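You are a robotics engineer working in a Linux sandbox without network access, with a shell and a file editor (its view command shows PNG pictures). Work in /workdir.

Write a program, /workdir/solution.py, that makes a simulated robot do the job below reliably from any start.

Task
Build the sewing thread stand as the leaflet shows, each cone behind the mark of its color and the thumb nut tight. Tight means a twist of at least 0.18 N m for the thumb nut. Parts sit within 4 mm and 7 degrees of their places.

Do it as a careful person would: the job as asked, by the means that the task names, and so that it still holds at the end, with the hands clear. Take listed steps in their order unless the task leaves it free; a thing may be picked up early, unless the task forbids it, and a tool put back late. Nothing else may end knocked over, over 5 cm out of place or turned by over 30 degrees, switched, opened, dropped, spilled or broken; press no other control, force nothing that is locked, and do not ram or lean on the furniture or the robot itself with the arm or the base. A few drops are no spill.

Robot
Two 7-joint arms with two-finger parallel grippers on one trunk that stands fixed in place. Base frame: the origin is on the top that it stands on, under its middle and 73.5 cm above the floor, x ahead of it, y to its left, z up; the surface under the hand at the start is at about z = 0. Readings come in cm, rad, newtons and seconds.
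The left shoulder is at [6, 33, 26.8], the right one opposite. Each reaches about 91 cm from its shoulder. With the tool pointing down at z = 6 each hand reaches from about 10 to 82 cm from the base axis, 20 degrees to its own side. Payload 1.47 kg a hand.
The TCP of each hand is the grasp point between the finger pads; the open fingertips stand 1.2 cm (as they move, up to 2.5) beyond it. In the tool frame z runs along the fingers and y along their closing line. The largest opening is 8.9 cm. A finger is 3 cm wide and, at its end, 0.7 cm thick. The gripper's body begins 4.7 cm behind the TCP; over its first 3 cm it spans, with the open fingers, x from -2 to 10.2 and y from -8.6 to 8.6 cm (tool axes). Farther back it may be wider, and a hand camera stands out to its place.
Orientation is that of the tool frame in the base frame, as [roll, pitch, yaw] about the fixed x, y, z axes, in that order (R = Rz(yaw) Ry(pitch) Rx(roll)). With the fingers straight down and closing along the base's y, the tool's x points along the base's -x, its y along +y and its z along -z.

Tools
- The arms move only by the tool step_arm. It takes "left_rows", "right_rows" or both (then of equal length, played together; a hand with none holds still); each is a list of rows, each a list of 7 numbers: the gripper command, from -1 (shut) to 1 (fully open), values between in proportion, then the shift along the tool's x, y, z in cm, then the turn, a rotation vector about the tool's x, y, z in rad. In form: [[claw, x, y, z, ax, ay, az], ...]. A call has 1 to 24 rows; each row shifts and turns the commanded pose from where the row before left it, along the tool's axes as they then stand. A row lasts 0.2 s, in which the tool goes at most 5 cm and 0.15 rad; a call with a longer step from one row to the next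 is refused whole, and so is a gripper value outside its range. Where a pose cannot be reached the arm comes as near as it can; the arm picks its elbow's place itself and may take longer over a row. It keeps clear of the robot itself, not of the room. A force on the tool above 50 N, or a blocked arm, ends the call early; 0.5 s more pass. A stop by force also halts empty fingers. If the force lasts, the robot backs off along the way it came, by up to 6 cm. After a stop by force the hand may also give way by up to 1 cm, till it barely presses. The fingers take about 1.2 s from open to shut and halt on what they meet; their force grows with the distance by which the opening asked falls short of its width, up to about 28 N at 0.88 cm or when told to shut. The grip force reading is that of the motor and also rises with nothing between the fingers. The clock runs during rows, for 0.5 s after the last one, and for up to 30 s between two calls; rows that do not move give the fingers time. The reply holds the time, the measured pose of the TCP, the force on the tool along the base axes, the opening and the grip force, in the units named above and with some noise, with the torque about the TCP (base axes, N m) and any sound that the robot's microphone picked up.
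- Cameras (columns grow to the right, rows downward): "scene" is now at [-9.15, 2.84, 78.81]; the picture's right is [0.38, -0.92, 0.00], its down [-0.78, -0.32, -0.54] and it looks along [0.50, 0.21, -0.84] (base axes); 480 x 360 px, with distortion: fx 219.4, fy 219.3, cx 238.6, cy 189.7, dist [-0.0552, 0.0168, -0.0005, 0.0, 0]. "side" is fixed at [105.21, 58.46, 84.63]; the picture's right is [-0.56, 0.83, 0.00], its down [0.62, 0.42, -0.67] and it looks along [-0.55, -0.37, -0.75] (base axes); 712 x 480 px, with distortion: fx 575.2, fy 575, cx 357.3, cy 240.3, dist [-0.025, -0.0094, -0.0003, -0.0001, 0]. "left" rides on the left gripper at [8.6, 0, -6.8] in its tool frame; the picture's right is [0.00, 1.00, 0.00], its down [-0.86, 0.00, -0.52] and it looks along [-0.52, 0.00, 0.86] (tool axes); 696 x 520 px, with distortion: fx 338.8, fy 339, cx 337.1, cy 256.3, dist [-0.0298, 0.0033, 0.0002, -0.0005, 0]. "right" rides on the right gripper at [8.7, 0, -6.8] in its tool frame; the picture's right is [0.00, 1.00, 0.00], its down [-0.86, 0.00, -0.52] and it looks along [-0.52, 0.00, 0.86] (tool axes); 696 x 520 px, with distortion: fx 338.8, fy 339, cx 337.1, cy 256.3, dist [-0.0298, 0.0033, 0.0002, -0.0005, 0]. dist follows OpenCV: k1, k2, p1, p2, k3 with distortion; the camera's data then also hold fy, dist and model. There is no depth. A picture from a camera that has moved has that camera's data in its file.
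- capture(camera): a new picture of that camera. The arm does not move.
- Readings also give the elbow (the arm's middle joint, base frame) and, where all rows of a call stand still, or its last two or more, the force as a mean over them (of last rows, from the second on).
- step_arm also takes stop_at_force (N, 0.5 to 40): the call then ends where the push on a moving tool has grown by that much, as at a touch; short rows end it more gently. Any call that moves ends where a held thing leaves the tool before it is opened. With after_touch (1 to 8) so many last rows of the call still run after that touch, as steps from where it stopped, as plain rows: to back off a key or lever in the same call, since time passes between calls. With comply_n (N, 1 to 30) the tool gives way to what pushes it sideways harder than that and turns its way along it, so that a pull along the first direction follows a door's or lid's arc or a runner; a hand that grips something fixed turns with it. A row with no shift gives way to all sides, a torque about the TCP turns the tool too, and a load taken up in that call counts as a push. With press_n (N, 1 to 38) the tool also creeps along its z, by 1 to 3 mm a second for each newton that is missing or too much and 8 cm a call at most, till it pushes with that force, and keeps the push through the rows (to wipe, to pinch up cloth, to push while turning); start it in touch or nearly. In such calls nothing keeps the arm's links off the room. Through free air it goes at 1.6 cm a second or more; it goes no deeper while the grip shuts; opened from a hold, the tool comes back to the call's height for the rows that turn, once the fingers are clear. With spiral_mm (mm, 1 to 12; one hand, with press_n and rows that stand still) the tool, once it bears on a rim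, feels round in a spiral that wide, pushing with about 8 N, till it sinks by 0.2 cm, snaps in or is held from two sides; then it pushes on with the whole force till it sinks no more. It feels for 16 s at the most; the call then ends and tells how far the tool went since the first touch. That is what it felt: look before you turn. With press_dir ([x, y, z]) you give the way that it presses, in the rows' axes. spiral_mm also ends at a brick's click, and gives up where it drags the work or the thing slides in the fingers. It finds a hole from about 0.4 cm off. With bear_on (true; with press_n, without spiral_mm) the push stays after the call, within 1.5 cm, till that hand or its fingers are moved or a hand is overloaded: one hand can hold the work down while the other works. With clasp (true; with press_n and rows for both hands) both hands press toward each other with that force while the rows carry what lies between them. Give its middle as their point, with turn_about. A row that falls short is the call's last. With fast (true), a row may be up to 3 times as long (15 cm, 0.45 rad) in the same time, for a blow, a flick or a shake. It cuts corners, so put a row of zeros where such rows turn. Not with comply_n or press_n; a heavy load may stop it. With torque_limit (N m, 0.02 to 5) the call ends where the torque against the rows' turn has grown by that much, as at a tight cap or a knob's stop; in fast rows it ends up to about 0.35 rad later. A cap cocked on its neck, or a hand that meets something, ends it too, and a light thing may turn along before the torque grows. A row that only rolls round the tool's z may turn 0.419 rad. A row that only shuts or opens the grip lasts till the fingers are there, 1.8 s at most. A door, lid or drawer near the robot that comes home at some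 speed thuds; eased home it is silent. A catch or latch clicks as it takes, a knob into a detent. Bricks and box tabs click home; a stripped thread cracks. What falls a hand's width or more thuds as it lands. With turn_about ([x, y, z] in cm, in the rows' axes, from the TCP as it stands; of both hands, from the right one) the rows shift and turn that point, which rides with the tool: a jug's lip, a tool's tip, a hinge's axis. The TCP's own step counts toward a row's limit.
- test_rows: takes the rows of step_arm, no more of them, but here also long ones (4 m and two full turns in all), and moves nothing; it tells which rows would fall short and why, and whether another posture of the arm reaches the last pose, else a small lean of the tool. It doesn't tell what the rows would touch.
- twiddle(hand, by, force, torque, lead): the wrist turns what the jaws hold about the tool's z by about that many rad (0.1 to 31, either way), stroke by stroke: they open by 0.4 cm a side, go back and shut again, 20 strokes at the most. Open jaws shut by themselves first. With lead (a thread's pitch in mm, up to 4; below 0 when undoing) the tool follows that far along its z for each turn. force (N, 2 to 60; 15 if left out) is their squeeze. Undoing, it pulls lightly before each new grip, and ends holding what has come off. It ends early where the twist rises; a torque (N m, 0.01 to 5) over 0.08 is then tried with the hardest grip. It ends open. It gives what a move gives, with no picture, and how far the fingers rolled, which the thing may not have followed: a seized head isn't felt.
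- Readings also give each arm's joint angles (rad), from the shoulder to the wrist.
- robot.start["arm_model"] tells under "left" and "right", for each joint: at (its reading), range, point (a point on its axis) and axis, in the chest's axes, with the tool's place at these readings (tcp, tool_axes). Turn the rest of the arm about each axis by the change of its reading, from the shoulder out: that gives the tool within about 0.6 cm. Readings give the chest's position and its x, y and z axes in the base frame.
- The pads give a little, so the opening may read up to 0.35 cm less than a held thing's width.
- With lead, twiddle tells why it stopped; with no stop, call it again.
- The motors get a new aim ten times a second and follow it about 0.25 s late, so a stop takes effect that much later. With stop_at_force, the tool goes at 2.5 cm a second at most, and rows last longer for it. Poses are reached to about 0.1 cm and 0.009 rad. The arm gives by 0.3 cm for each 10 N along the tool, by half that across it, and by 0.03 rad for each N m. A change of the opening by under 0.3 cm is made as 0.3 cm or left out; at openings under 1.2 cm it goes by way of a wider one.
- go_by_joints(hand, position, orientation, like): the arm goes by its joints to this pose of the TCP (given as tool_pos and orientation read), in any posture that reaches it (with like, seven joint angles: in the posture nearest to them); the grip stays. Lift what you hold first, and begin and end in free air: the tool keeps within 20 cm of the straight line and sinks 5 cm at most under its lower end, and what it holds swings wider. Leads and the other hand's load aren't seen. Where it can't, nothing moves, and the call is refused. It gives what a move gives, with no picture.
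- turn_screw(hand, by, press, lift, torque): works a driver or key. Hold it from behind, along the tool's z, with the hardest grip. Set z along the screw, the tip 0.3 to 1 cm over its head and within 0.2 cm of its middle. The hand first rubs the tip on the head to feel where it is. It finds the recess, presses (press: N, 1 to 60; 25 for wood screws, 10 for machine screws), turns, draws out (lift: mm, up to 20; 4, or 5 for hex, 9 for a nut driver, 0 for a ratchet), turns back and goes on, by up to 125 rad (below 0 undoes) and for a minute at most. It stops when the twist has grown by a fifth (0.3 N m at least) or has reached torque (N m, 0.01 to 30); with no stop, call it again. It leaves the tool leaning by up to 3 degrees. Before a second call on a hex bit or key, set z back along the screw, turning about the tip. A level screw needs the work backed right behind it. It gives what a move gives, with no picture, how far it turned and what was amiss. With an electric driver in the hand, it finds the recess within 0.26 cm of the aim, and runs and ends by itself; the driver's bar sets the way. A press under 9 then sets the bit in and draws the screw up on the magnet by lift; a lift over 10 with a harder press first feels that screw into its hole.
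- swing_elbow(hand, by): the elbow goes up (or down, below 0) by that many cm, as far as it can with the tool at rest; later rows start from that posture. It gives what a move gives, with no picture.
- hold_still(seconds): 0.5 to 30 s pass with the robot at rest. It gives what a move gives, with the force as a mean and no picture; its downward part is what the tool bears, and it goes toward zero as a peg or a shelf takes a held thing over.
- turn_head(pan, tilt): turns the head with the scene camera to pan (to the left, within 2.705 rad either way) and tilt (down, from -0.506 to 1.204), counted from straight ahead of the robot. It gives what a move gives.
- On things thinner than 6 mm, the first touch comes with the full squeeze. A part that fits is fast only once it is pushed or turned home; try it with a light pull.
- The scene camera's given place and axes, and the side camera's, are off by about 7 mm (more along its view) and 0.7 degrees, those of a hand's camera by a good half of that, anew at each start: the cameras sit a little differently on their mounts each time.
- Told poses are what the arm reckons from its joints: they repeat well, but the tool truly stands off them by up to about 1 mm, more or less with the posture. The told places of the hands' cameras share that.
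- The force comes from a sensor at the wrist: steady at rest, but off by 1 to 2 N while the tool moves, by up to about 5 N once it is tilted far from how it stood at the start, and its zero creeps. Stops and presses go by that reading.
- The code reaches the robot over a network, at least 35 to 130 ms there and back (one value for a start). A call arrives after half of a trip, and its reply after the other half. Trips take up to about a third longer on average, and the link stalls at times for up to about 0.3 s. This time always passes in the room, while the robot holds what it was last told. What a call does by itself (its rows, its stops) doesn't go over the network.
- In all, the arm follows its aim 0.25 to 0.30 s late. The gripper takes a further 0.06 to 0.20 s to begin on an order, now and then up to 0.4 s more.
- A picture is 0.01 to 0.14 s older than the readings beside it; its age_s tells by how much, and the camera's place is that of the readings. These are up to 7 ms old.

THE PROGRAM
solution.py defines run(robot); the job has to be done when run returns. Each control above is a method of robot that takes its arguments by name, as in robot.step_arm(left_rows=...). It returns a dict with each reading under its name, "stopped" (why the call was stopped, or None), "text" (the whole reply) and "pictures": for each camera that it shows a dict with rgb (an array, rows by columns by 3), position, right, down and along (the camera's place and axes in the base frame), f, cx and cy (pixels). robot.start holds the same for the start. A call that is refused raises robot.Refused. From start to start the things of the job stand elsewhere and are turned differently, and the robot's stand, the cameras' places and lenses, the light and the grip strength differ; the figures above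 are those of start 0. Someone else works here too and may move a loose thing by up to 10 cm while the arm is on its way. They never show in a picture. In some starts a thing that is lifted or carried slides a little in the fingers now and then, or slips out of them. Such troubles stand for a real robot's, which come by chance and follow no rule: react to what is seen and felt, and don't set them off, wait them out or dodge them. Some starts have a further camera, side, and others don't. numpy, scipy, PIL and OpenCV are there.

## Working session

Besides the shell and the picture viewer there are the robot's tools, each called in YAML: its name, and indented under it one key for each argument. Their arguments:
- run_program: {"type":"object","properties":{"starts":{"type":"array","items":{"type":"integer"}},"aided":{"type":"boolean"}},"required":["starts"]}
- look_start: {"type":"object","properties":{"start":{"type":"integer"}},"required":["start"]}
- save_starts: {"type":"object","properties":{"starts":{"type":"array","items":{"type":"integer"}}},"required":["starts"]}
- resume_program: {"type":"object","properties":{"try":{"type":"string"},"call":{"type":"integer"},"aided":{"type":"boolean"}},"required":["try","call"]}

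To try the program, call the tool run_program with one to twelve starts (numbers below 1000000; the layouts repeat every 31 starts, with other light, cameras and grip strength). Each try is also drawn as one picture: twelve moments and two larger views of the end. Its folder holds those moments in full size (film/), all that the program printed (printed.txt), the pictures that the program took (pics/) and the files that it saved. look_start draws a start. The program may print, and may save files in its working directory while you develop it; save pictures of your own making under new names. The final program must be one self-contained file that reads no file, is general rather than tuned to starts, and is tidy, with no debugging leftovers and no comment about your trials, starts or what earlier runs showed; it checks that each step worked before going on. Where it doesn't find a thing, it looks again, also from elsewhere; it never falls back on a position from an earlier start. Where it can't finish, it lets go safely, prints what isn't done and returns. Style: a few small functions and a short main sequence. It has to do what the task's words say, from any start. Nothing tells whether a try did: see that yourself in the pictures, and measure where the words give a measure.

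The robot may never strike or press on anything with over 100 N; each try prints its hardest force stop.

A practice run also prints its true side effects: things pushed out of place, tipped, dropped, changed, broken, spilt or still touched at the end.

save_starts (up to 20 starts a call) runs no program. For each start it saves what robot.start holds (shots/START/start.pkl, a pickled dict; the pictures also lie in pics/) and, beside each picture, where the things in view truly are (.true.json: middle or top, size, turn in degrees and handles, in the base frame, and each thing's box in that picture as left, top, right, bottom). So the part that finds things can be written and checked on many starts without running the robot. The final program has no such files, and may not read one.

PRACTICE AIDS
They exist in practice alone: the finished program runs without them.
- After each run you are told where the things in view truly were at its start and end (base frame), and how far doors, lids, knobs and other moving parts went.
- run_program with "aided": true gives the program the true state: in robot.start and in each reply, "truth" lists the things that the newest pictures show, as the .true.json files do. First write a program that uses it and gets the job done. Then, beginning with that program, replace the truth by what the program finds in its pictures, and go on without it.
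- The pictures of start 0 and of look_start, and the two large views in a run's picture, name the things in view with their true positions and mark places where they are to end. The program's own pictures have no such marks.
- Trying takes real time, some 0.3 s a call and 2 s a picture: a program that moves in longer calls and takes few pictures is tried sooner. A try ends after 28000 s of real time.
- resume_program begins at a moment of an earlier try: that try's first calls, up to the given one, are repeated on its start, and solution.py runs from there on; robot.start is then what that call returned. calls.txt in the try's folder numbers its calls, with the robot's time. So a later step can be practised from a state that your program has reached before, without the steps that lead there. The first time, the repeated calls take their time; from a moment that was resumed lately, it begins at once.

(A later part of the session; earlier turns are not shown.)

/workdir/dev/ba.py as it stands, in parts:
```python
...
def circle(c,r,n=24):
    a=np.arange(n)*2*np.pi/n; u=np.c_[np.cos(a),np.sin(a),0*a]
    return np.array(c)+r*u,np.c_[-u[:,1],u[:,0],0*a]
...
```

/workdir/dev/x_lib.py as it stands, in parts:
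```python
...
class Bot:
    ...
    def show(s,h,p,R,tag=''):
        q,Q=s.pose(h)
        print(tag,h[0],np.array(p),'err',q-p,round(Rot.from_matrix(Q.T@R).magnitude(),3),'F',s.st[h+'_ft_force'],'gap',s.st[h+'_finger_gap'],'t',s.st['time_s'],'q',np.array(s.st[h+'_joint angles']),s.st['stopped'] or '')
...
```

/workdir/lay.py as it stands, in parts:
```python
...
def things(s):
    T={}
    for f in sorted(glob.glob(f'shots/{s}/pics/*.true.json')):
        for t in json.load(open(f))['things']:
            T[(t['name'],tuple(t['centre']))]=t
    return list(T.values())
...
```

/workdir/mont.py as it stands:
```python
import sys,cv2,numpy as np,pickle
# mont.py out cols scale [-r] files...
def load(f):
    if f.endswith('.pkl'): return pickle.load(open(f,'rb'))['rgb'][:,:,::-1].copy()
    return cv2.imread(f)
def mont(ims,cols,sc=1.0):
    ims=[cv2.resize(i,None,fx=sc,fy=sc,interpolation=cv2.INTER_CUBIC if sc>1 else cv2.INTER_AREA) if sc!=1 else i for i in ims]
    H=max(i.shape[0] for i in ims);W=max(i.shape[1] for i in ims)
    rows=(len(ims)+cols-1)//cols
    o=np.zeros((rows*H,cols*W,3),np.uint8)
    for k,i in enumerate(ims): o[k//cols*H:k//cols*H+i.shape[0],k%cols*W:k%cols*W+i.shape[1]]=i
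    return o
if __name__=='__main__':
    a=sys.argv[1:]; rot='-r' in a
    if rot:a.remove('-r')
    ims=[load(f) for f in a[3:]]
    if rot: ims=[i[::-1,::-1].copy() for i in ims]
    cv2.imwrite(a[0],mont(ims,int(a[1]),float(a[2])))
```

View /tmp/a.png

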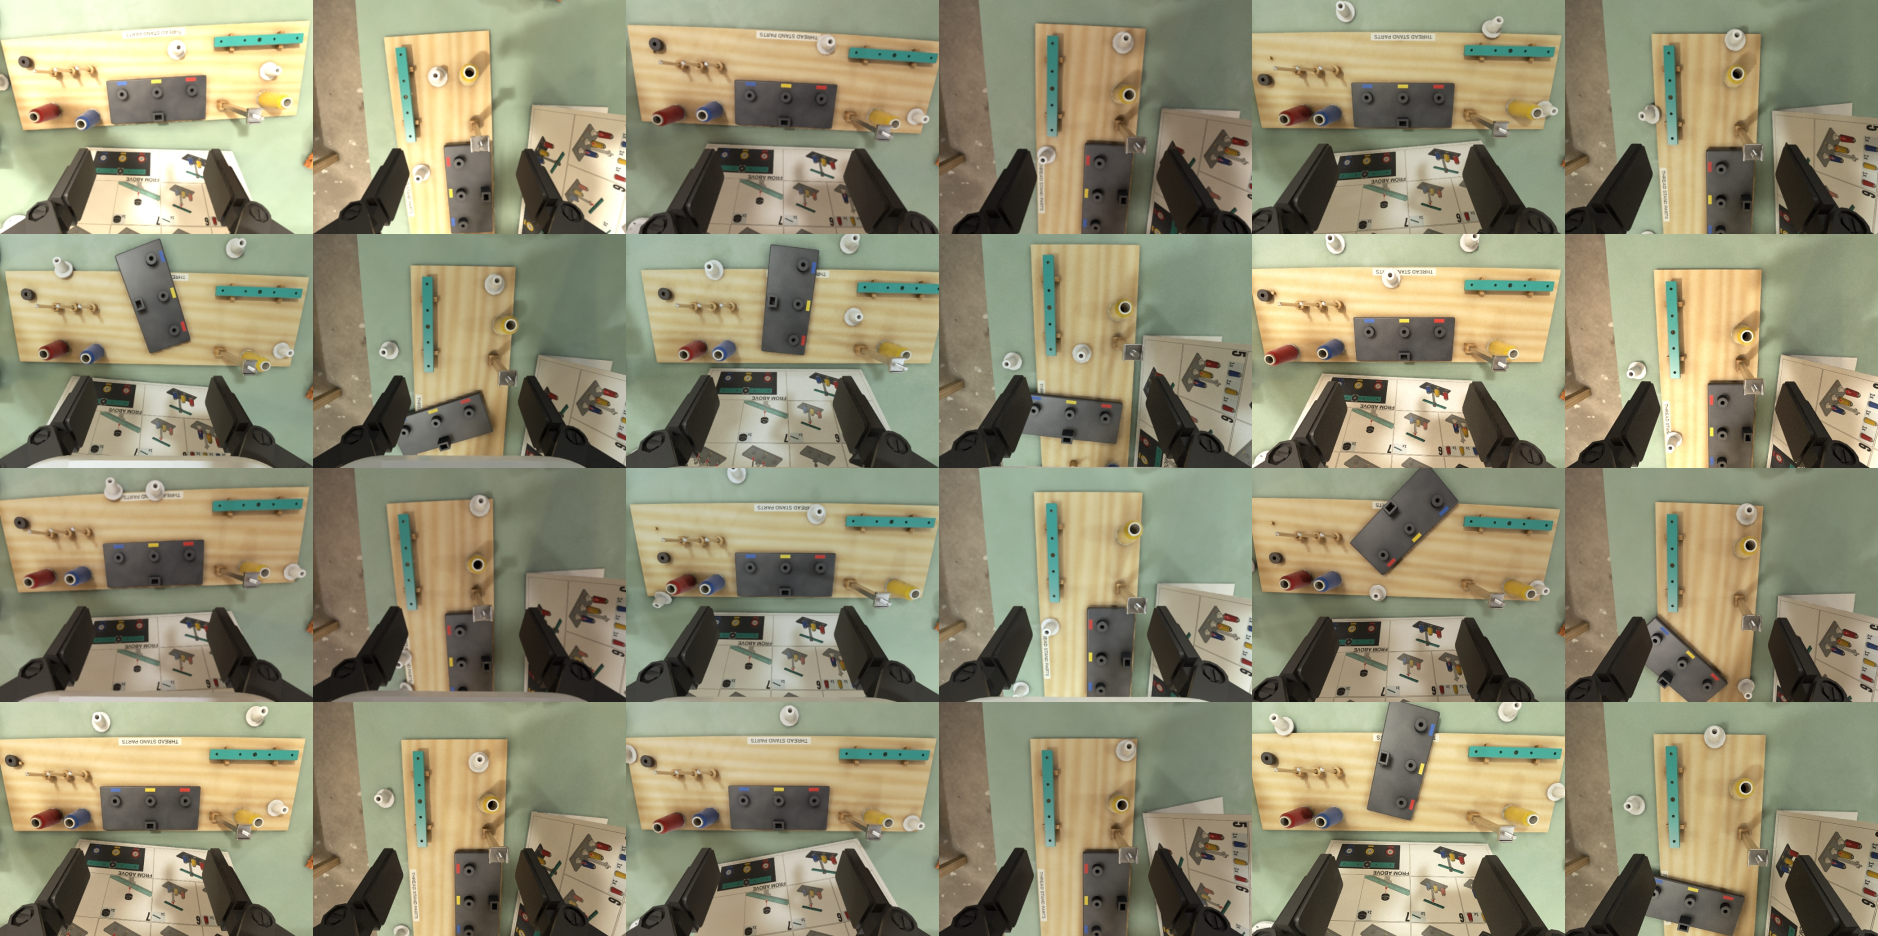

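```bash
cd /workdir; mkdir -p src; cat > src/a_geometry.py <<'E'
"""Builds the sewing thread stand.

The left arm does the work. Its hand camera finds every part by matching the
part's outline to the edges in the pictures. Lengths are in cm, poses are 4x4
matrices, and a part's own frame lies at the middle of its underside.
"""
from dataclasses import dataclass
from functools import lru_cache
from itertools import permutations, product

import cv2
import numpy as np
from numpy.linalg import inv, norm
from scipy.ndimage import map_coordinates
from scipy.optimize import least_squares
from scipy.spatial.transform import Rotation


class Setback(Exception):
    """A step did not work out and may be tried again."""


# ------------------------------------------------------------------- poses

def frame(step):
    """The pose for [x, y, z, rotation vector], or a stack of poses for a stack of steps."""
    step = np.asarray(step, float)
    pose = np.zeros(step.shape[:-1] + (4, 4))
    pose[..., :3, :3] = Rotation.from_rotvec(step[..., 3:]).as_matrix()
    pose[..., :3, 3] = step[..., :3]
    pose[..., 3, 3] = 1
    return pose


def step_of(pose):
    return np.r_[pose[:3, 3], Rotation.from_matrix(pose[:3, :3]).as_rotvec()]


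def shift(x=0.0, y=0.0, z=0.0):
    return frame([x, y, z, 0, 0, 0])


def turn(x=0.0, y=0.0, z=0.0):
    """A turn by a rotation vector given in degrees."""
    return frame(np.radians([0, 0, 0, x, y, z]))


def apply(pose, points):
    return points @ np.swapaxes(pose[..., :3, :3], -1, -2) + pose[..., None, :3, 3]


def tilt_between(a, b):
    """The angle in degrees between the z axes of two poses."""
    return np.degrees(np.arccos(np.clip(a[:3, 2] @ b[:3, 2], -1, 1)))


def hand_turn(heading, lean):
    """Fingers down, camera on the side `heading`, fingertips leaning to that side."""
    return turn(z=heading) @ turn(y=-lean) @ turn(x=180)


# ------------------------------------------------------------------ shapes

@dataclass
class Solid:
    """An upright box or tapered rod. `drawn` names its visible edges: top, bottom, sides."""
    low: np.ndarray
    high: np.ndarray
    radii: tuple
    drawn: str

    def distance(self, points):
        """How far the points lie outside (below 0: inside)."""
        offset = points - (self.low + self.high) / 2
        beyond = np.abs(offset) - (self.high - self.low) / 2
        if self.radii:
            radius = np.interp(points[..., 2], [self.low[2], self.high[2]], self.radii)
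            beyond = np.stack([norm(offset[..., :2], axis=-1) - radius, beyond[..., 2]], -1)
        return norm(beyond.clip(0), axis=-1) + beyond.max(-1).clip(None, 0)

    def hides(self, points, eye, margin):
        """Which points this solid, grown by `margin`, hides from the eye."""
        ray = eye - points + 1e-9
        ends = (np.array([[self.low - margin], [self.high + margin]]) - points) / ray
        enter, leave = ends.min(0).max(1).clip(0), ends.max(0).min(1).clip(None, 1)
        along = np.linspace(enter, leave, 9)[..., None]
        return (enter < leave) & (self.distance(points + along * ray).min(0) < margin)

    def outline(self, height, spacing, most=16):
        """Points round the solid at a share of its height, and the directions there."""
        centre, half = (self.low + self.high) / 2, (self.high - self.low) / 2
        centre[2] = np.interp(height, [0, 1], [self.low[2], self.high[2]])
        if self.radii:
            radius = np.interp(height, [0, 1], self.radii)
            angles = 2 * np.pi * spread(np.clip(6.3 * radius / spacing, 12, 2 * most))
            x, y = np.cos(angles), np.sin(angles)
            return centre + radius * np.c_[x, y, 0 * x], np.c_[-y, x, 0 * x]
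        points, ways = [], []
        for way, side in product(np.eye(3)[:2], (-1, 1)):
            shares = 2 * spread(np.clip(2 * half @ way / spacing, 2, most)) - 1
            points += [centre + half * (t * way + side * way[[1, 0, 2]]) for t in shares]
            ways += [way] * len(shares)
        return np.array(points), np.array(ways)

    def edges(self, spacing):
        """Rows of point, direction, radius, taper and side; side is 0 but on a rod's flanks."""
        rows = []
        for height, letter in enumerate("bt"):
            if letter in self.drawn:
                rows += [[*p, *way, 0, 0, 0] for p, way in zip(*self.outline(height, spacing))]
        length = self.high[2] - self.low[2]
        for share in spread(np.clip(length / spacing, 2, 12)) if "s" in self.drawn else []:
            z = self.low[2] + share * length
            if self.radii:
                x, y = (self.low + self.high)[:2] / 2
                radius, taper = np.interp(share, [0, 1], self.radii), np.diff(self.radii)[0] / length
                rows += [[x, y, z, 0, 0, 1, radius, taper, side] for side in (-1, 1)]
            else:
                corners = product(*zip(self.low[:2], self.high[:2]))
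                rows += [[x, y, z, 0, 0, 1, 0, 0, 0] for x, y in corners]
        return rows


def spread(count):
    return (np.arange(int(count)) + 0.5) / int(count)


def box(length, width, z0, z1, drawn="", x=0.0, y=0.0):
    return Solid(np.array([x - length / 2, y - width / 2, z0]),
                 np.array([x + length / 2, y + width / 2, z1]), (), drawn)


def rod(r0, r1, z0, z1, drawn="", x=0.0, y=0.0):
    r = max(r0, r1)
    return Solid(np.array([x - r, y - r, z0]), np.array([x + r, y + r, z1]), (r0, r1), drawn)


def hole(radius, z, x=0.0, y=0.0):
    return rod(radius, radius, z, z, "t", x, y)


class Shape:
    """Solids that make up one thing; those with no height are lines on its faces."""

    def __init__(self, *solids, spacing=0.35):
        self.solids = [s for s in solids if s.high[2] > s.low[2]]
        self.rows = np.array([row for s in solids for row in s.edges(spacing)])
        self.height = max(s.high[2] for s in solids)
        self.skin = np.vstack([s.outline(height, 0.9)[0] for s in self.solids for height in
                               np.linspace(0, 1, 2 + int(s.high[2] - s.low[2]))])

    def distance(self, points):
        return np.min([s.distance(points) for s in self.solids], 0)

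    def hides(self, points, eye, margin):
        return np.any([s.hides(points, eye, margin) for s in self.solids], 0)

    def edges(self, eye, which=slice(None)):
        """Edge points and directions as seen from `eye` (one place or a stack of them)."""
        rows = self.rows[which]
        radius, taper, side = rows[:, 6:].T
        sight = eye[..., None, :] - rows[:, :3]
        level = np.hypot(sight[..., 0], sight[..., 1]) + 1e-9
        cos = ((radius + taper * sight[..., 2]) / level).clip(-1, 1)
        sin = side * np.sqrt(1 - cos ** 2)
        x, y = sight[..., 0] / level, sight[..., 1] / level
        outward = np.stack([x * cos - y * sin, y * cos + x * sin, 0 * x], -1)
        return rows[:, :3] + radius[:, None] * outward, rows[:, 3:6] + taper[:, None] * outward


E
cat > src/b_kit.py <<'E'
# ----------------------------------------------------------------- the kit

BOARD_TOP = 0.9
BOSSES = (-8.5, 0.0, 8.5)
SOCKET_Y, MARK_Y = -6.0, 2.65
PLATE_TOP, BOSS_TOP, SOCKET_TOP = 1.4, 2.8, 3.6
SADDLE_FLOOR, STUD_TOP = 13.5, 15.5

FOOT = Shape(
    box(25.0, 11.0, 0, PLATE_TOP, "t", y=-2.2),
    box(2.67, 2.14, PLATE_TOP, SOCKET_TOP, "t", y=SOCKET_Y),
    box(1.68, 1.16, SOCKET_TOP, SOCKET_TOP, "t", y=SOCKET_Y),
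    *[rod(1.26, 1.26, PLATE_TOP, BOSS_TOP - 0.05, "t", x) for x in BOSSES],
    *[hole(0.47, BOSS_TOP - 0.08, x) for x in BOSSES],
    *[box(2.4, 0.8, PLATE_TOP, PLATE_TOP, "t", x, MARK_Y) for x in BOSSES])
MAST = Shape(
    box(1.6, 1.0, 0, 13.0, "s"),
    box(2.4, 2.9, 13.0, SADDLE_FLOOR, "b"),
    box(2.4, 2.35, SADDLE_FLOOR, SADDLE_FLOOR, "t"),
    *[box(2.4, 0.28, SADDLE_FLOOR, 13.9, "t", y=y) for y in (-1.31, 1.31)],
    rod(0.375, 0.375, SADDLE_FLOOR, STUD_TOP, "ts"))
SPINDLE = Shape(rod(0.4, 0.4, 0, 8.0, "ts"))
HOLDER = Shape(
    rod(2.2, 2.2, 0, 0.35, "t"), rod(1.24, 1.24, 0.35, 1.8, "s"),
    rod(1.24, 0.95, 1.8, 3.2, "ts"), hole(0.49, 3.2))
CONE = Shape(
    rod(2.2, 2.2, 0, 0.5, "b"), rod(2.15, 1.7, 0.5, 6.3, "s"), rod(1.7, 1.25, 6.3, 6.7),
    rod(1.2, 1.2, 6.7, 7.1, "t"), hole(0.9, 7.1))
GUIDE = Shape(
    box(21.0, 2.2, 0, 0.8, "t"), hole(0.5, 0.8),
    *[hole(0.3, 0.8, x) for x in (-8.5, -3.5, 3.5, 8.5)])
NUT = Shape(rod(1.38, 1.38, 0, 1.6, "tbs"), hole(0.45, 1.6))
BOARD = Shape(
    box(76.0, 23.5, 0, BOARD_TOP, "t"),
    box(2.6, 2.1, BOARD_TOP, 3.1, "t", 17.0, -7.5),
    *[rod(1.1, 1.1, BOARD_TOP, 2.0, "t", x, 3.0) for x in (-16.0, -20.5, -25.0)],
    *[box(1.0, 3.6, BOARD_TOP, 2.1, "", x, 7.5) for x in (18.5, 30.5)])
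LEAFLET = Shape(box(42.0, 28.0, -6.0, 0, "t", y=14.0))


@lru_cache
def hand_shape(gap):
    """The gripper with its camera, in the tool frame."""
    half, tip = gap / 2, fingertip(gap)
    fingers = [solid for side in (-1, 1) for solid in (
        box(3.0, 0.75, tip - 1.9, tip, y=side * (half + 0.375)),
        box(3.0, 1.4, tip - 4.4, tip - 1.9, y=side * (half + 0.7)),
        box(2.6, 2.8, -4.7, tip - 4.4, y=side * (half + 1.4)))]
    knuckles = box(1.8, min(17.2, 10.6 + gap), -9.0, -2.8 - 0.25 * gap)
    return Shape(*fingers, knuckles, box(5.8, 10.0, -8.0, -4.7), box(7.5, 10.0, -15.0, -8.0),
                 box(2.6, 3.4, -11.6, -8.0, x=-4.5), box(5.0, 1.2, -12.5, -8.0, x=6.0),
                 box(3.4, 2.8, -9.8, -6.2, x=9.5))


def fingertip(gap):
    """How far the fingertips stand beyond the TCP."""
    return np.sqrt(5.47 ** 2 - (gap / 2 - 0.95) ** 2) - 3.0


@dataclass(eq=False)
class Thing:
    name: str
    shape: Shape
    pose: np.ndarray


E
cat > src/c_vision.py <<'E'
# ------------------------------------------------------------------ vision

DIRECTIONS = 8
RANDOM = np.random.default_rng(0)


class View:
    """A picture from a hand camera, with its edges and the hand as it stood."""

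    def __init__(self, picture, tool, mount, gap):
        self.lens = np.array([[picture["f"], 0, picture["cx"]],
                              [0, picture["fy"], picture["cy"]], [0, 0, 1]])
        rgb = cv2.undistort(picture["rgb"].astype(np.float32), self.lens, np.array(picture["dist"]))
        self.rgb = cv2.GaussianBlur(rgb, (0, 0), 0.7)
        self.tool, self.mount = tool, mount
        self.hand = Thing("hand", hand_shape(round(gap, 1)), tool)
        self.find_edges()

    def find_edges(self):
        """For each direction, the distance of every pixel from an edge that runs that way."""
        dx, dy = (cv2.Sobel(self.rgb, cv2.CV_32F, *order) / 8 for order in ((1, 0), (0, 1)))
        self.faint = max(1.5, 2.5 * np.median(np.hypot(dx, dy).max(-1)))
        edge = cv2.Canny((16 * dx).astype(np.int16), (16 * dy).astype(np.int16),
                         16 * self.faint, 32 * self.faint, L2gradient=True) > 0
        across = np.arctan2(2 * (dx * dy).sum(-1), (dx * dx - dy * dy).sum(-1))
        self.edge_distance = np.array([
            cv2.distanceTransform(
                (~edge | (np.cos(across - 2 * np.pi * k / DIRECTIONS) < 0.75)).astype(np.uint8),
                cv2.DIST_L2, 3) for k in range(DIRECTIONS)])
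        self.edge_distance[:, [0, -1]] = self.edge_distance[:, :, [0, -1]] = 99

    @property
    def camera(self):
        return self.tool @ self.mount

    def eye(self, pose):
        """Where the camera is in the frame of `pose`."""
        return ((self.camera[:3, 3] - pose[..., :3, 3])[..., None, :] @ pose[..., :3, :3])[..., 0, :]

    def project(self, pose, points):
        seen = apply(inv(self.camera) @ pose, points) @ self.lens.T
        return seen[..., :2] / seen[..., 2:].clip(0.1)

    def trace(self, shape, pose, which):
        """Pixels of a shape's edge points, and the unit normals there."""
        points, ways = shape.edges(self.eye(pose), which)
        pixels = self.project(pose, points)
        along = self.project(pose, points + 0.01 * ways) - pixels + 1e-12
        return pixels, along[..., ::-1] * [1, -1] / norm(along, axis=-1, keepdims=True)

    def shows(self, pose, points, others):
        """Which points lie in the picture and behind neither the hand nor other things."""
        pixels = self.project(pose, points)
        free = ((pixels > 6) & (pixels < np.array(self.rgb.shape[1::-1]) - 6)).all(-1)
        for other in [self.hand, *others]:
            free &= ~other.shape.hides(apply(inv(other.pose) @ pose, points), self.eye(other.pose), 0.06)
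        return free

    def visible_edges(self, shape, pose, others=()):
        points, _ = shape.edges(self.eye(pose))
        free = self.shows(pose, points, others) & ~shape.hides(points, self.eye(pose), -0.03)
        return np.flatnonzero(free & (apply(pose, points)[:, 2] > -0.3))

    def closeness(self, shape, poses, which, tolerance):
        """For each pose and edge point: 1 on a matching edge, 0 beyond `tolerance` pixels."""
        pixels, normals = self.trace(shape, poses, which)
        way = np.rint(np.arctan2(normals[..., 1], normals[..., 0]) * DIRECTIONS / np.pi)
        column, row = np.moveaxis(np.rint(pixels).clip(0, np.array(self.rgb.shape[1::-1]) - 1), -1, 0)
        distance = self.edge_distance[way.astype(int) % DIRECTIONS, row.astype(int), column.astype(int)]
        return (1 - distance / tolerance).clip(0)

    def sample(self, pixels):
        where = np.moveaxis(pixels, -1, 0)[::-1]
        return np.stack([map_coordinates(self.rgb[..., k], where, order=1, mode="nearest")
                         for k in range(3)], -1)

    def snap(self, shape, pose, which, reach):
        """The edge that each edge point meets within `reach` pixels: place, normal, found or not."""
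        pixels, normals = self.trace(shape, pose, which)
        steps = np.arange(-reach - 1.5, reach + 1.6, 0.25)
        line = self.sample(pixels[:, None] + steps[:, None] * normals[:, None])
        slope, steps = norm(line[:, 4:] - line[:, :-4], axis=-1) / np.sqrt(3), steps[2:-2]
        peak = (slope[:, 4:-4] >= slope[:, 2:-6]) & (slope[:, 4:-4] >= slope[:, 6:-2])
        merit = peak * np.sqrt(slope[:, 4:-4]) * np.exp(-0.7 * (steps[4:-4] / reach) ** 2)
        best = merit.argmax(1) + 4
        top = slope[np.arange(len(best)), best]
        weight = (slope - 0.7 * top[:, None]).clip(1e-9) * (np.abs(steps - steps[best, None]) < 1.1)
        offset = weight @ steps / weight.sum(1)
        return pixels + offset[:, None] * normals, normals, peak.any(1) & (top > self.faint)


def misses(view, shape, poses, which, targets, normals):
    """By how many pixels the edge points miss the edges that they were snapped to."""
    points, _ = shape.edges(view.eye(poses), which)
    return ((view.project(poses, points) - targets) * normals).sum(-1)


def snap_all(shape, pose, views, others, reach):
    """For each view: its edge points that meet an edge, with those edges."""
    matches = []
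    for view in views:
        which = view.visible_edges(shape, pose, others)
        targets, normals, found = view.snap(shape, pose, which, reach)
        matches.append((which[found], targets[found], normals[found]))
    return matches


def support(shape, pose, views, others=()):
    """The share of a shape's visible outline that the pictures show."""
    hits = [view.closeness(shape, pose, view.visible_edges(shape, pose, others), 1.5) > 0
            for view in views]
    return sum(map(np.sum, hits)) / max(sum(map(len, hits)), 0.25 * len(shape.rows))


def locate(shape, views, guess, slack, others=(), pivot=None):
    """The pose near `guess` that fits the pictures best.

    `slack` is how far it is likely off, as a step in the frame `pivot`, or in its own.
    """
    pivot = guess if pivot is None else pivot
    slack = np.array(slack, float)

    def pose_at(steps):
        return pivot @ frame(steps * slack) @ inv(pivot) @ guess

    step = np.zeros(6)
    for scale, tolerance in ((1.0, 7), (0.5, 4.5), (0.25, 3), (0.12, 2.5)):
        steps = step + np.r_[np.zeros((1, 6)), scale * RANDOM.normal(size=(400, 6))]
        poses = pose_at(steps)
        near = np.hstack([view.closeness(shape, poses, thin(view.visible_edges(shape, poses[0], others)),
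                                         tolerance) for view in views])
        step = steps[np.argmax(near.sum(1) / (near.shape[1] + 1) - 0.004 * (steps ** 2).sum(1))]
    for reach in (3.0, 2.0, 1.5, 1.5):
        matches = snap_all(shape, pose_at(step), views, others, reach)
        for _ in range(3):
            poses = pose_at(step + 0.01 * np.r_[np.zeros((1, 6)), np.eye(6)])
            off = np.hstack([misses(view, shape, poses, *match) for view, match in zip(views, matches)])
            slopes = (off[1:] - off[0]) / 0.01
            weighted = slopes * 0.5 / (1 + (3 * off[0] / reach) ** 2)
            step = step - np.linalg.solve(weighted @ slopes.T + np.eye(6), weighted @ off[0] + step)
    return pose_at(step)


def thin(which, most=70):
    return which[(spread(most) * len(which)).astype(int)] if len(which) > most else which


E
cat > dev/off.py <<'E'
import sys,glob,pickle,time,os
exec(''.join(open(f).read() for f in sorted(glob.glob('/workdir/src/[a-f]_*.py'))),globals())
np.set_printoptions(precision=2,suppress=True,linewidth=220)
def tool_of(st,h='left'):
    T=np.eye(4);T[:3,:3]=Rotation.from_euler('xyz',st[h+'_orientation']).as_matrix();T[:3,3]=st[h+'_tool_pos'];return T
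def cam_of(p):
    T=np.eye(4);T[:3,:3]=Rotation.from_matrix(np.array([p['right'],p['down'],p['along']]).T).as_matrix();T[:3,3]=p['position'];return T
def load(f,mount=None):
    p=pickle.load(open(f,'rb')); t=tool_of(p['st'])
    return View(p,t,inv(t)@cam_of(p) if mount is None else mount,p['st']['left_finger_gap'])
def draw(v,things,k=1,others=True,crop=None):
    im=v.rgb.clip(0,255).astype(np.uint8)[:,:,::-1].copy(); o=np.zeros(2)
    if crop is not None:
        c=v.project(np.eye(4),np.array([crop[0]],float))[0]; r=crop[1]; o=np.rint(c-r)
        im=cv2.warpAffine(im,np.array([[1,0,-o[0]],[0,1,-o[1]]],float),(2*r,2*r))
    im=cv2.resize(im,None,fx=k,fy=k,interpolation=cv2.INTER_CUBIC)
    for t in things:
        w=v.visible_edges(t.shape,t.pose,[x for x in things if x is not t and x.name not in('board','leaflet')] if others else [])
        px,n=v.trace(t.shape,t.pose,w); c=v.closeness(t.shape,t.pose,w,1.5)>0
        for p,ok in zip(px,c): cv2.circle(im,tuple(np.rint(((p-o+.5)*k-.5)*16).astype(int)),16 if k>1.5 else 10,(0,255,0) if ok else (255,0,255),-1,cv2.LINE_AA,4)
    return im
sys.path.insert(0,'/workdir')
from mont import mont
E
python - <<'E'
exec(open('/workdir/dev/off.py').read())
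for s in (0,1,24):
  for i in range(7):
    p=pickle.load(open(f'runs/011_start{s}/v{i}.pkl','rb'));t=tool_of(p['st'])
    m=inv(t)@cam_of(p); print(s,m[:3,3],step_of(m)[3:]*1000, (cam_of(p)[:3,3]-(t@[8.63,0,-6.75,1])[:3]))
t0=time.time();v=load('runs/011_start1/v0.pkl');print(time.time()-t0,v.faint)
ims=[]
for f in ['011_start1/v0','011_start24/v5','009_start7/h12','008_start7/m3']:
    v=load(f'runs/{f}.pkl');print(v.faint); im=v.rgb.astype(np.uint8)[:,:,::-1]//2; im[v.edge_distance.min(0)==0]=255; ims.append(im)
cv2.imwrite('/tmp/a.png',mont(ims,2,1.3))
print([len(s.rows) for s in (FOOT,MAST,SPINDLE,HOLDER,CONE,GUIDE,NUT,BOARD,LEAFLET)],len(hand_shape(4.).skin))
E
```

```text
0 [ 8.54 -0.03 -6.74] [-427.47 -425.04 1528.28] [-0.03 -0.08 -0.03]
0 [ 8.66  0.1  -6.72] [-426.55 -423.99 1529.95] [ 0.03 -0.1  -0.02]
0 [ 8.63  0.11 -6.78] [-425.98 -421.33 1530.29] [-0.01 -0.11  0.02]
0 [ 8.59  0.1  -6.72] [-426.76 -423.63 1530.18] [-0.02 -0.1  -0.04]
0 [ 8.69  0.01 -6.66] [-423.84 -426.1  1529.41] [-0.01 -0.11 -0.04]
0 [ 8.74  0.03 -6.65] [-425.43 -424.85 1530.92] [-0.   -0.14 -0.06]
0 [ 8.69  0.03 -6.66] [-425.56 -424.63 1529.06] [ 0.   -0.1  -0.06]
1 [ 8.65  0.12 -6.71] [-426.76 -424.16 1528.43] [ 0.12  0.03 -0.03]
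1 [ 8.67 -0.03 -6.73] [-424.5  -425.29 1527.84] [ 0.05  0.03 -0.01]
1 [ 8.69 -0.04 -6.76] [-424.6  -421.82 1528.06] [0.05 0.04 0.03]
1 [ 8.71 -0.04 -6.68] [-424.63 -423.74 1527.61] [ 0.1   0.04 -0.04]
1 [ 8.6  -0.08 -6.78] [-422.93 -424.93 1527.79] [0.08 0.04 0.01]
1 [ 8.59 -0.1  -6.77] [-423.77 -425.14 1526.97] [0.09 0.06 0.01]
1 [ 8.48 -0.15 -6.75] [-422.76 -422.06 1525.98] [ 0.1   0.18 -0.06]
24 [ 8.67 -0.07 -6.69] [-424.12 -427.24 1528.73] [-0.07  0.06 -0.05]
24 [ 8.57 -0.05 -6.77] [-428.11 -427.1  1528.89] [-0.06  0.05 -0.  ]
24 [ 8.54 -0.03 -6.79] [-426.2  -424.99 1529.4 ] [-0.1   0.03  0.  ]
24 [ 8.54 -0.03 -6.8 ] [-425.15 -425.31 1529.15] [-0.1   0.03  0.01]
24 [ 8.61  0.09 -6.75] [-426.7  -425.71 1528.9 ] [-0.09  0.02 -0.02]
24 [ 8.59  0.04 -6.73] [-428.69 -424.38 1530.05] [-0.04  0.02 -0.03]
24 [ 8.58  0.07 -6.74] [-426.36 -424.9  1529.93] [-0.08  0.02 -0.03]
0.10913610458374023 3.8899066
3.8899066
2.8973951
2.38857
2.394196
[254, 154, 36, 77, 93, 104, 68, 147, 64] 1178
```

View /tmp/a.png

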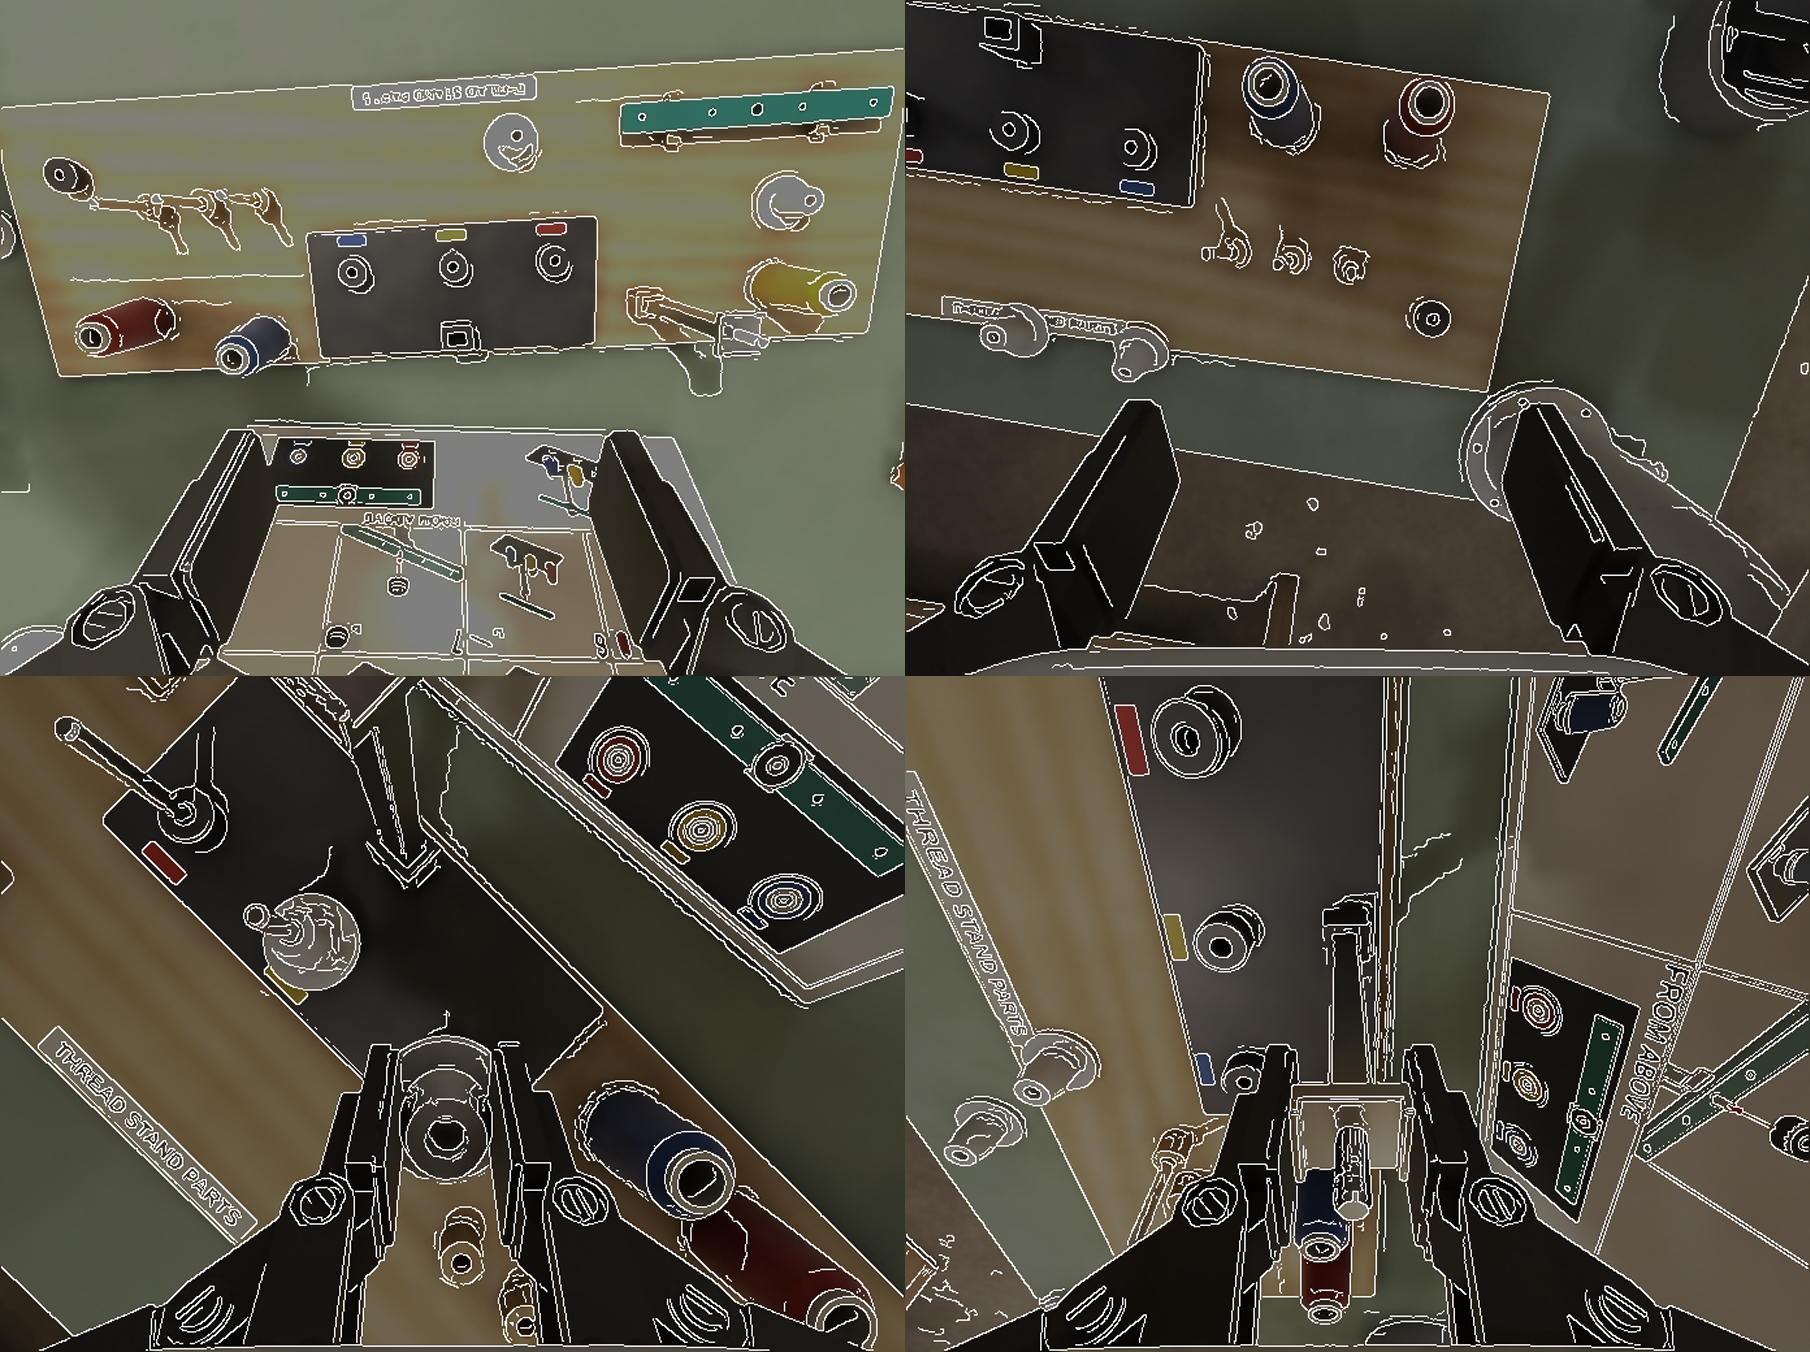

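```bash
cd /workdir; cat > src/d_search.py <<'E'
# ------------------------------------------------------ searching the bench

def sweep(shape, views, rests, pitch, count, tolerance=5.0):
    """The `count` likeliest poses on the bench; `rests` are the ways the shape may lie."""
    spots = np.array([(x, y, 0, 0, 0, 0) for x in np.arange(-2, 98, pitch) for y in np.arange(-14, 44, pitch)])
    poses = (frame(spots)[:, None] @ np.array(rests)).reshape(-1, 4, 4).astype(np.float32)
    for points, keep in ((10, 8000), (50, 600)):
        which = RANDOM.permutation(len(shape.rows))[:points]
        scores = np.hstack([
            [view.closeness(shape, chunk, which, tolerance).mean(1) for view in views]
            for chunk in np.array_split(poses, len(poses) // 4000 + 1)])
        poses = poses[np.argsort(-np.sort(scores, 0)[-3:].sum(0))[:keep]]
    best = []
    for pose in poses.astype(float):
        if all(norm(pose[:3, 3] - other[:3, 3]) > 1.5 for other in best):
            best.append(pose)
    return best[:count]


def calibrate(views, poses):
    """The camera's true mount and the foot's pose, from the foot's pose as each view shows it."""
    def unpack(x):
        return views[0].mount @ frame(x[:6]), poses[0] @ frame(x[6:])

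    def errors(x):
        mount, foot = unpack(x)
        as_seen = views[0].mount @ inv(mount)
        return np.hstack([0.5 * x[:3], 30 * x[3:6]] + [
            misses(view, FOOT, view.tool @ as_seen @ inv(view.tool) @ foot, *match)
            for view, match in zip(views, matches)])

    matches = [snap_all(FOOT, pose, [view], (), 1.5)[0] for view, pose in zip(views, poses)]
    rough = least_squares(errors, np.zeros(12)).x
    return unpack(least_squares(errors, rough, loss="cauchy", f_scale=0.4).x)


E
cat > dev/t1.py <<'E'
exec(open('/workdir/dev/off.py').read())
out={}
for d in sorted(glob.glob('runs/011_*')):
    T=pickle.load(open(d+'/truth.pkl','rb')); tf=[t for t in T if 'foot' in t['name']][0]
    V=[load(d+'/v%d.pkl'%i) for i in range(7)]
    for v in V: v.mount=V[0].mount
    t0=time.time()
    C=sweep(FOOT,V[:1],[shift(z=BOARD_TOP)@turn(z=a) for a in range(0,360,5)],1.0,5,8.)
    t1=time.time()
    P=[locate(FOOT,V[:1],c,[.6,.6,.7,.02,.02,.05]) for c in C]; S=[support(FOOT,p,V[:1]) for p in P]; p=P[np.argmax(S)]
    P=[locate(FOOT,[v],p,[.7,.7,.7,.02,.02,.02]) for v in V]; Q=[support(FOOT,q,[v]) for q,v in zip(P,V)]
    good=[i for i in range(7) if Q[i]>.55 and len(V[i].visible_edges(FOOT,P[i]))>120]
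    m,f=calibrate([V[i] for i in good],[P[i] for i in good]); dm=step_of(inv(V[0].mount)@m)
    for v in V: v.mount=m
    print(d[9:],'%.1f %.1f'%(t1-t0,time.time()-t1),np.array(S),np.array(Q),good,'\n   ',dm*[1,1,1,57,57,57],'foot',(f@shift(y=-2.07))[:3,3],tf['centre'],'tilt %.1f'%tilt_between(f,np.eye(4)),np.array([support(FOOT,f,[v]) for v in V]))
    out[d]=(m,f)
pickle.dump(out,open('dev/cal.pkl','wb'))
E
python dev/t1.py
```

```text
Traceback (most recent call last):
  File "/workdir/dev/t1.py", line 13, in <module>
    m,f=calibrate([V[i] for i in good],[P[i] for i in good]); dm=step_of(inv(V[0].mount)@m)
        ~~~~~~~~~^^^^^^^^^^^^^^^^^^^^^^^^^^^^^^^^^^^^^^^^^^^
  File "<string>", line 416, in calibrate
  File "<string>", line 409, in errors
  File "<string>", line 406, in unpack
IndexError: list index out of range
```

```bash
cd /workdir; python - <<'E'
exec(open('/workdir/dev/off.py').read())
d='runs/011_start0'
V=[load(d+'/v%d.pkl'%i) for i in range(7)]
t0=time.time()
C=sweep(FOOT,V[:1],[shift(z=BOARD_TOP)@turn(z=a) for a in range(0,360,5)],1.0,5,8.)
print(time.time()-t0,[step_of(c) for c in C])
f=shift(50,12.67,.9)
P=[locate(FOOT,[v],f,[.7,.7,.7,.02,.02,.02]) for v in V]
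print([step_of(p) for p in P],[support(FOOT,q,[v]) for q,v in zip(P,V)])
cv2.imwrite('/tmp/a.png',mont([draw(V[i],[Thing('f',FOOT,P[i])],3,crop=([50,10.6,2],150)) for i in (0,2)],2))
E
```

```text
0.8992054462432861 [array([50.  , 13.  ,  0.9 ,  0.  ,  0.  ,  0.09]), array([ 43.  , -11.  ,   0.9 ,  -0.  ,  -0.  ,  -2.97]), array([50.  , -5.  ,  0.9 ,  0.  ,  0.  ,  0.17]), array([42.  , -9.  ,  0.9 ,  0.  ,  0.  ,  3.05]), array([ 48.  , -10.  ,   0.9 ,  -0.  ,  -0.  ,  -2.97])]
[array([50.  , 12.67,  0.9 ,  0.  ,  0.  ,  0.  ]), array([50.  , 12.67,  0.9 ,  0.  ,  0.  ,  0.  ]), array([50.  , 12.67,  0.9 ,  0.  ,  0.  ,  0.  ]), array([50.  , 12.67,  0.9 ,  0.  ,  0.  ,  0.  ]), array([50.  , 12.67,  0.9 ,  0.  ,  0.  ,  0.  ]), array([50.  , 12.67,  0.9 ,  0.  ,  0.  ,  0.  ]), array([50.  , 12.67,  0.9 ,  0.  ,  0.  ,  0.  ])] [np.float64(0.0), np.float64(0.0), np.float64(0.0), np.float64(0.0), np.float64(0.0), np.float64(0.0), np.float64(0.0)]
```

View /tmp/a.png

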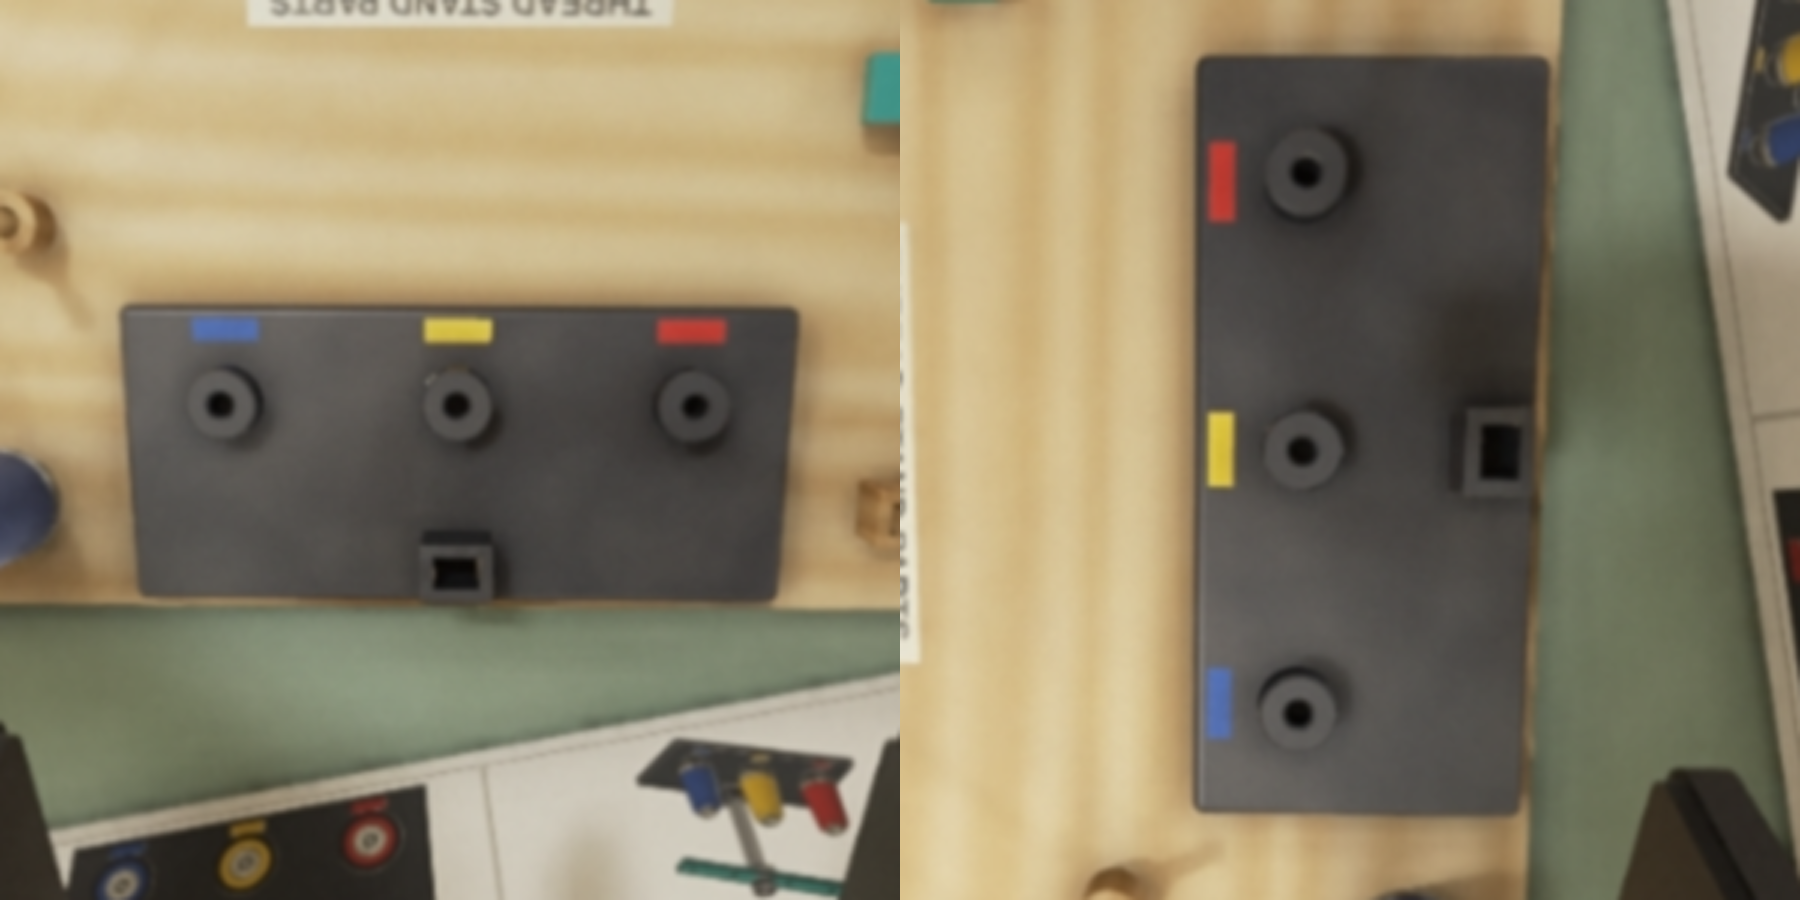

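```bash
cd /workdir; python - <<'E'
s=open('src/a_geometry.py').read()
s=s.replace('''hides from the eye."""
        ray = eye - points + 1e-9
''','''hides from an eye in its housing."""
        ray = eye - points + 1e-9
        ray *= 1 - 3.5 / norm(ray, axis=1, keepdims=True)
''')
open('src/a_geometry.py','w').write(s)
E
python dev/t1.py
```

```text
start0 0.9 0.9 [0.92 0.38 0.42 0.33 0.36] [0.92 0.   0.94 0.89 0.93 0.9  0.91] [0, 2, 3, 4, 5, 6] 
    [ 0.23 -0.04 -0.15  0.2  -0.66 -0.2 ] foot [49.95 10.59  0.86] [50.0, 10.6, 2.7] tilt 0.3 [0.93 0.   0.93 0.88 0.93 0.75 0.9 ]
start1 0.9 0.9 [0.89 0.33 0.27 0.33 0.27] [0.89 0.   0.79 0.86 0.86 0.77 0.86] [0, 2, 3, 4, 5, 6] 
    [-0.04 -0.23 -0.67  0.19  0.14 -0.22] foot [51.43 12.44  0.57] [51.5, 12.4, 2.7] tilt 0.3 [0.9  0.   0.79 0.85 0.87 0.75 0.85]
start11 0.9 0.9 [0.94 0.29 0.22 0.21 0.38] [0.94 0.   0.94 0.93 0.95 0.89 0.85] [0, 2, 3, 4, 5, 6] 
    [ 0.23  0.17 -0.77  0.07 -0.29 -0.  ] foot [50.63 20.48  0.58] [50.6, 20.5, 2.6] tilt 1.0 [0.94 0.   0.94 0.89 0.94 0.87 0.91]
start15 0.9 0.9 [0.87 0.29 0.23 0.23 0.27] [0.87 0.   0.87 0.88 0.83 0.84 0.92] [0, 2, 3, 4, 5, 6] 
    [ 0.17  0.26 -0.42 -0.37 -0.13 -0.38] foot [52.71 19.    0.98] [52.7, 19.1, 2.6] tilt 0.6 [0.87 0.   0.87 0.89 0.85 0.82 0.97]
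start22 0.9 0.9 [0.92 0.25 0.33 0.24 0.21] [0.92 0.25 0.92 0.82 0.92 0.8  0.89] [0, 2, 3, 4, 5, 6] 
    [ 0.16  0.15 -0.05 -0.06 -0.45  0.02] foot [49.89 10.65  0.78] [50.0, 10.5, 2.7] tilt 0.4 [0.92 0.24 0.87 0.82 0.92 0.53 0.9 ]
start24 0.9 0.9 [0.86 0.31 0.41 0.28 0.34] [0.86 0.13 0.81 0.68 0.87 0.77 0.84] [0, 2, 3, 4, 5, 6] 
    [ 0.05  0.66 -0.35  0.21  0.18 -0.37] foot [50.5  12.6   0.74] [50.5, 12.5, 2.7] tilt 0.1 [0.83 0.   0.8  0.74 0.87 0.7  0.83]
start26 0.9 0.8 [0.9  0.33 0.29 0.22 0.42] [0.9  0.   0.89 0.86 0.95 0.94 0.92] [0, 2, 3, 4, 6] 
    [ 0.11  0.71  0.26 -0.06 -0.47 -0.05] foot [51.7   9.36  0.49] [51.7, 9.3, 2.7] tilt 0.5 [0.89 0.   0.89 0.86 0.94 0.69 0.92]
start28 0.9 0.9 [0.95 0.46 0.29 0.32 0.26] [0.95 0.02 0.92 0.86 0.88 0.83 0.88] [0, 2, 3, 4, 5, 6] 
    [ 0.3  -0.17  0.25  0.01  0.26 -0.86] foot [50.09 23.05  0.67] [50.1, 23.0, 2.7] tilt 0.2 [0.95 0.   0.88 0.87 0.89 0.85 0.9 ]
start3 0.9 0.8 [0.87 0.27 0.31 0.21 0.29] [0.87 0.   0.85 0.83 0.93 0.75 0.92] [0, 2, 3, 4, 6] 
    [-0.35  0.27  0.88  0.31 -0.17 -0.09] foot [51.35 10.79  0.39] [51.4, 10.8, 2.7] tilt 0.6 [0.86 0.   0.84 0.84 0.93 0.56 0.92]
start30 0.9 0.9 [0.91 0.28 0.32 0.22 0.29] [0.91 0.22 0.9  0.84 0.95 0.78 0.86] [0, 2, 3, 4, 5, 6] 
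    [ 0.6  -0.01 -0.13  0.21 -0.09  0.19] foot [50.02 10.58  0.6 ] [50.0, 10.5, 2.7] tilt 0.5 [0.93 0.   0.88 0.84 0.94 0.78 0.85]
start4 0.9 0.8 [0.88 0.27 0.33 0.35 0.28] [0.88 0.   0.9  0.85 0.91 0.73 0.84] [0, 2, 3, 4, 6] 
    [ 0.51  0.9   0.93  1.18 -0.46 -0.32] foot [49.94 10.63  0.57] [50.0, 10.6, 2.7] tilt 0.6 [0.87 0.   0.9  0.85 0.92 0.45 0.85]
start6 0.8 0.9 [0.92 0.22 0.19 0.21 0.21] [0.93 0.   0.95 0.9  0.92 0.91 0.88] [0, 2, 3, 4, 5, 6] 
    [-0.21 -0.33  1.63 -0.11 -0.2  -0.46] foot [49.   20.83  0.55] [48.9, 20.9, 2.6] tilt 0.8 [0.91 0.   0.88 0.89 0.88 0.9  0.92]
```

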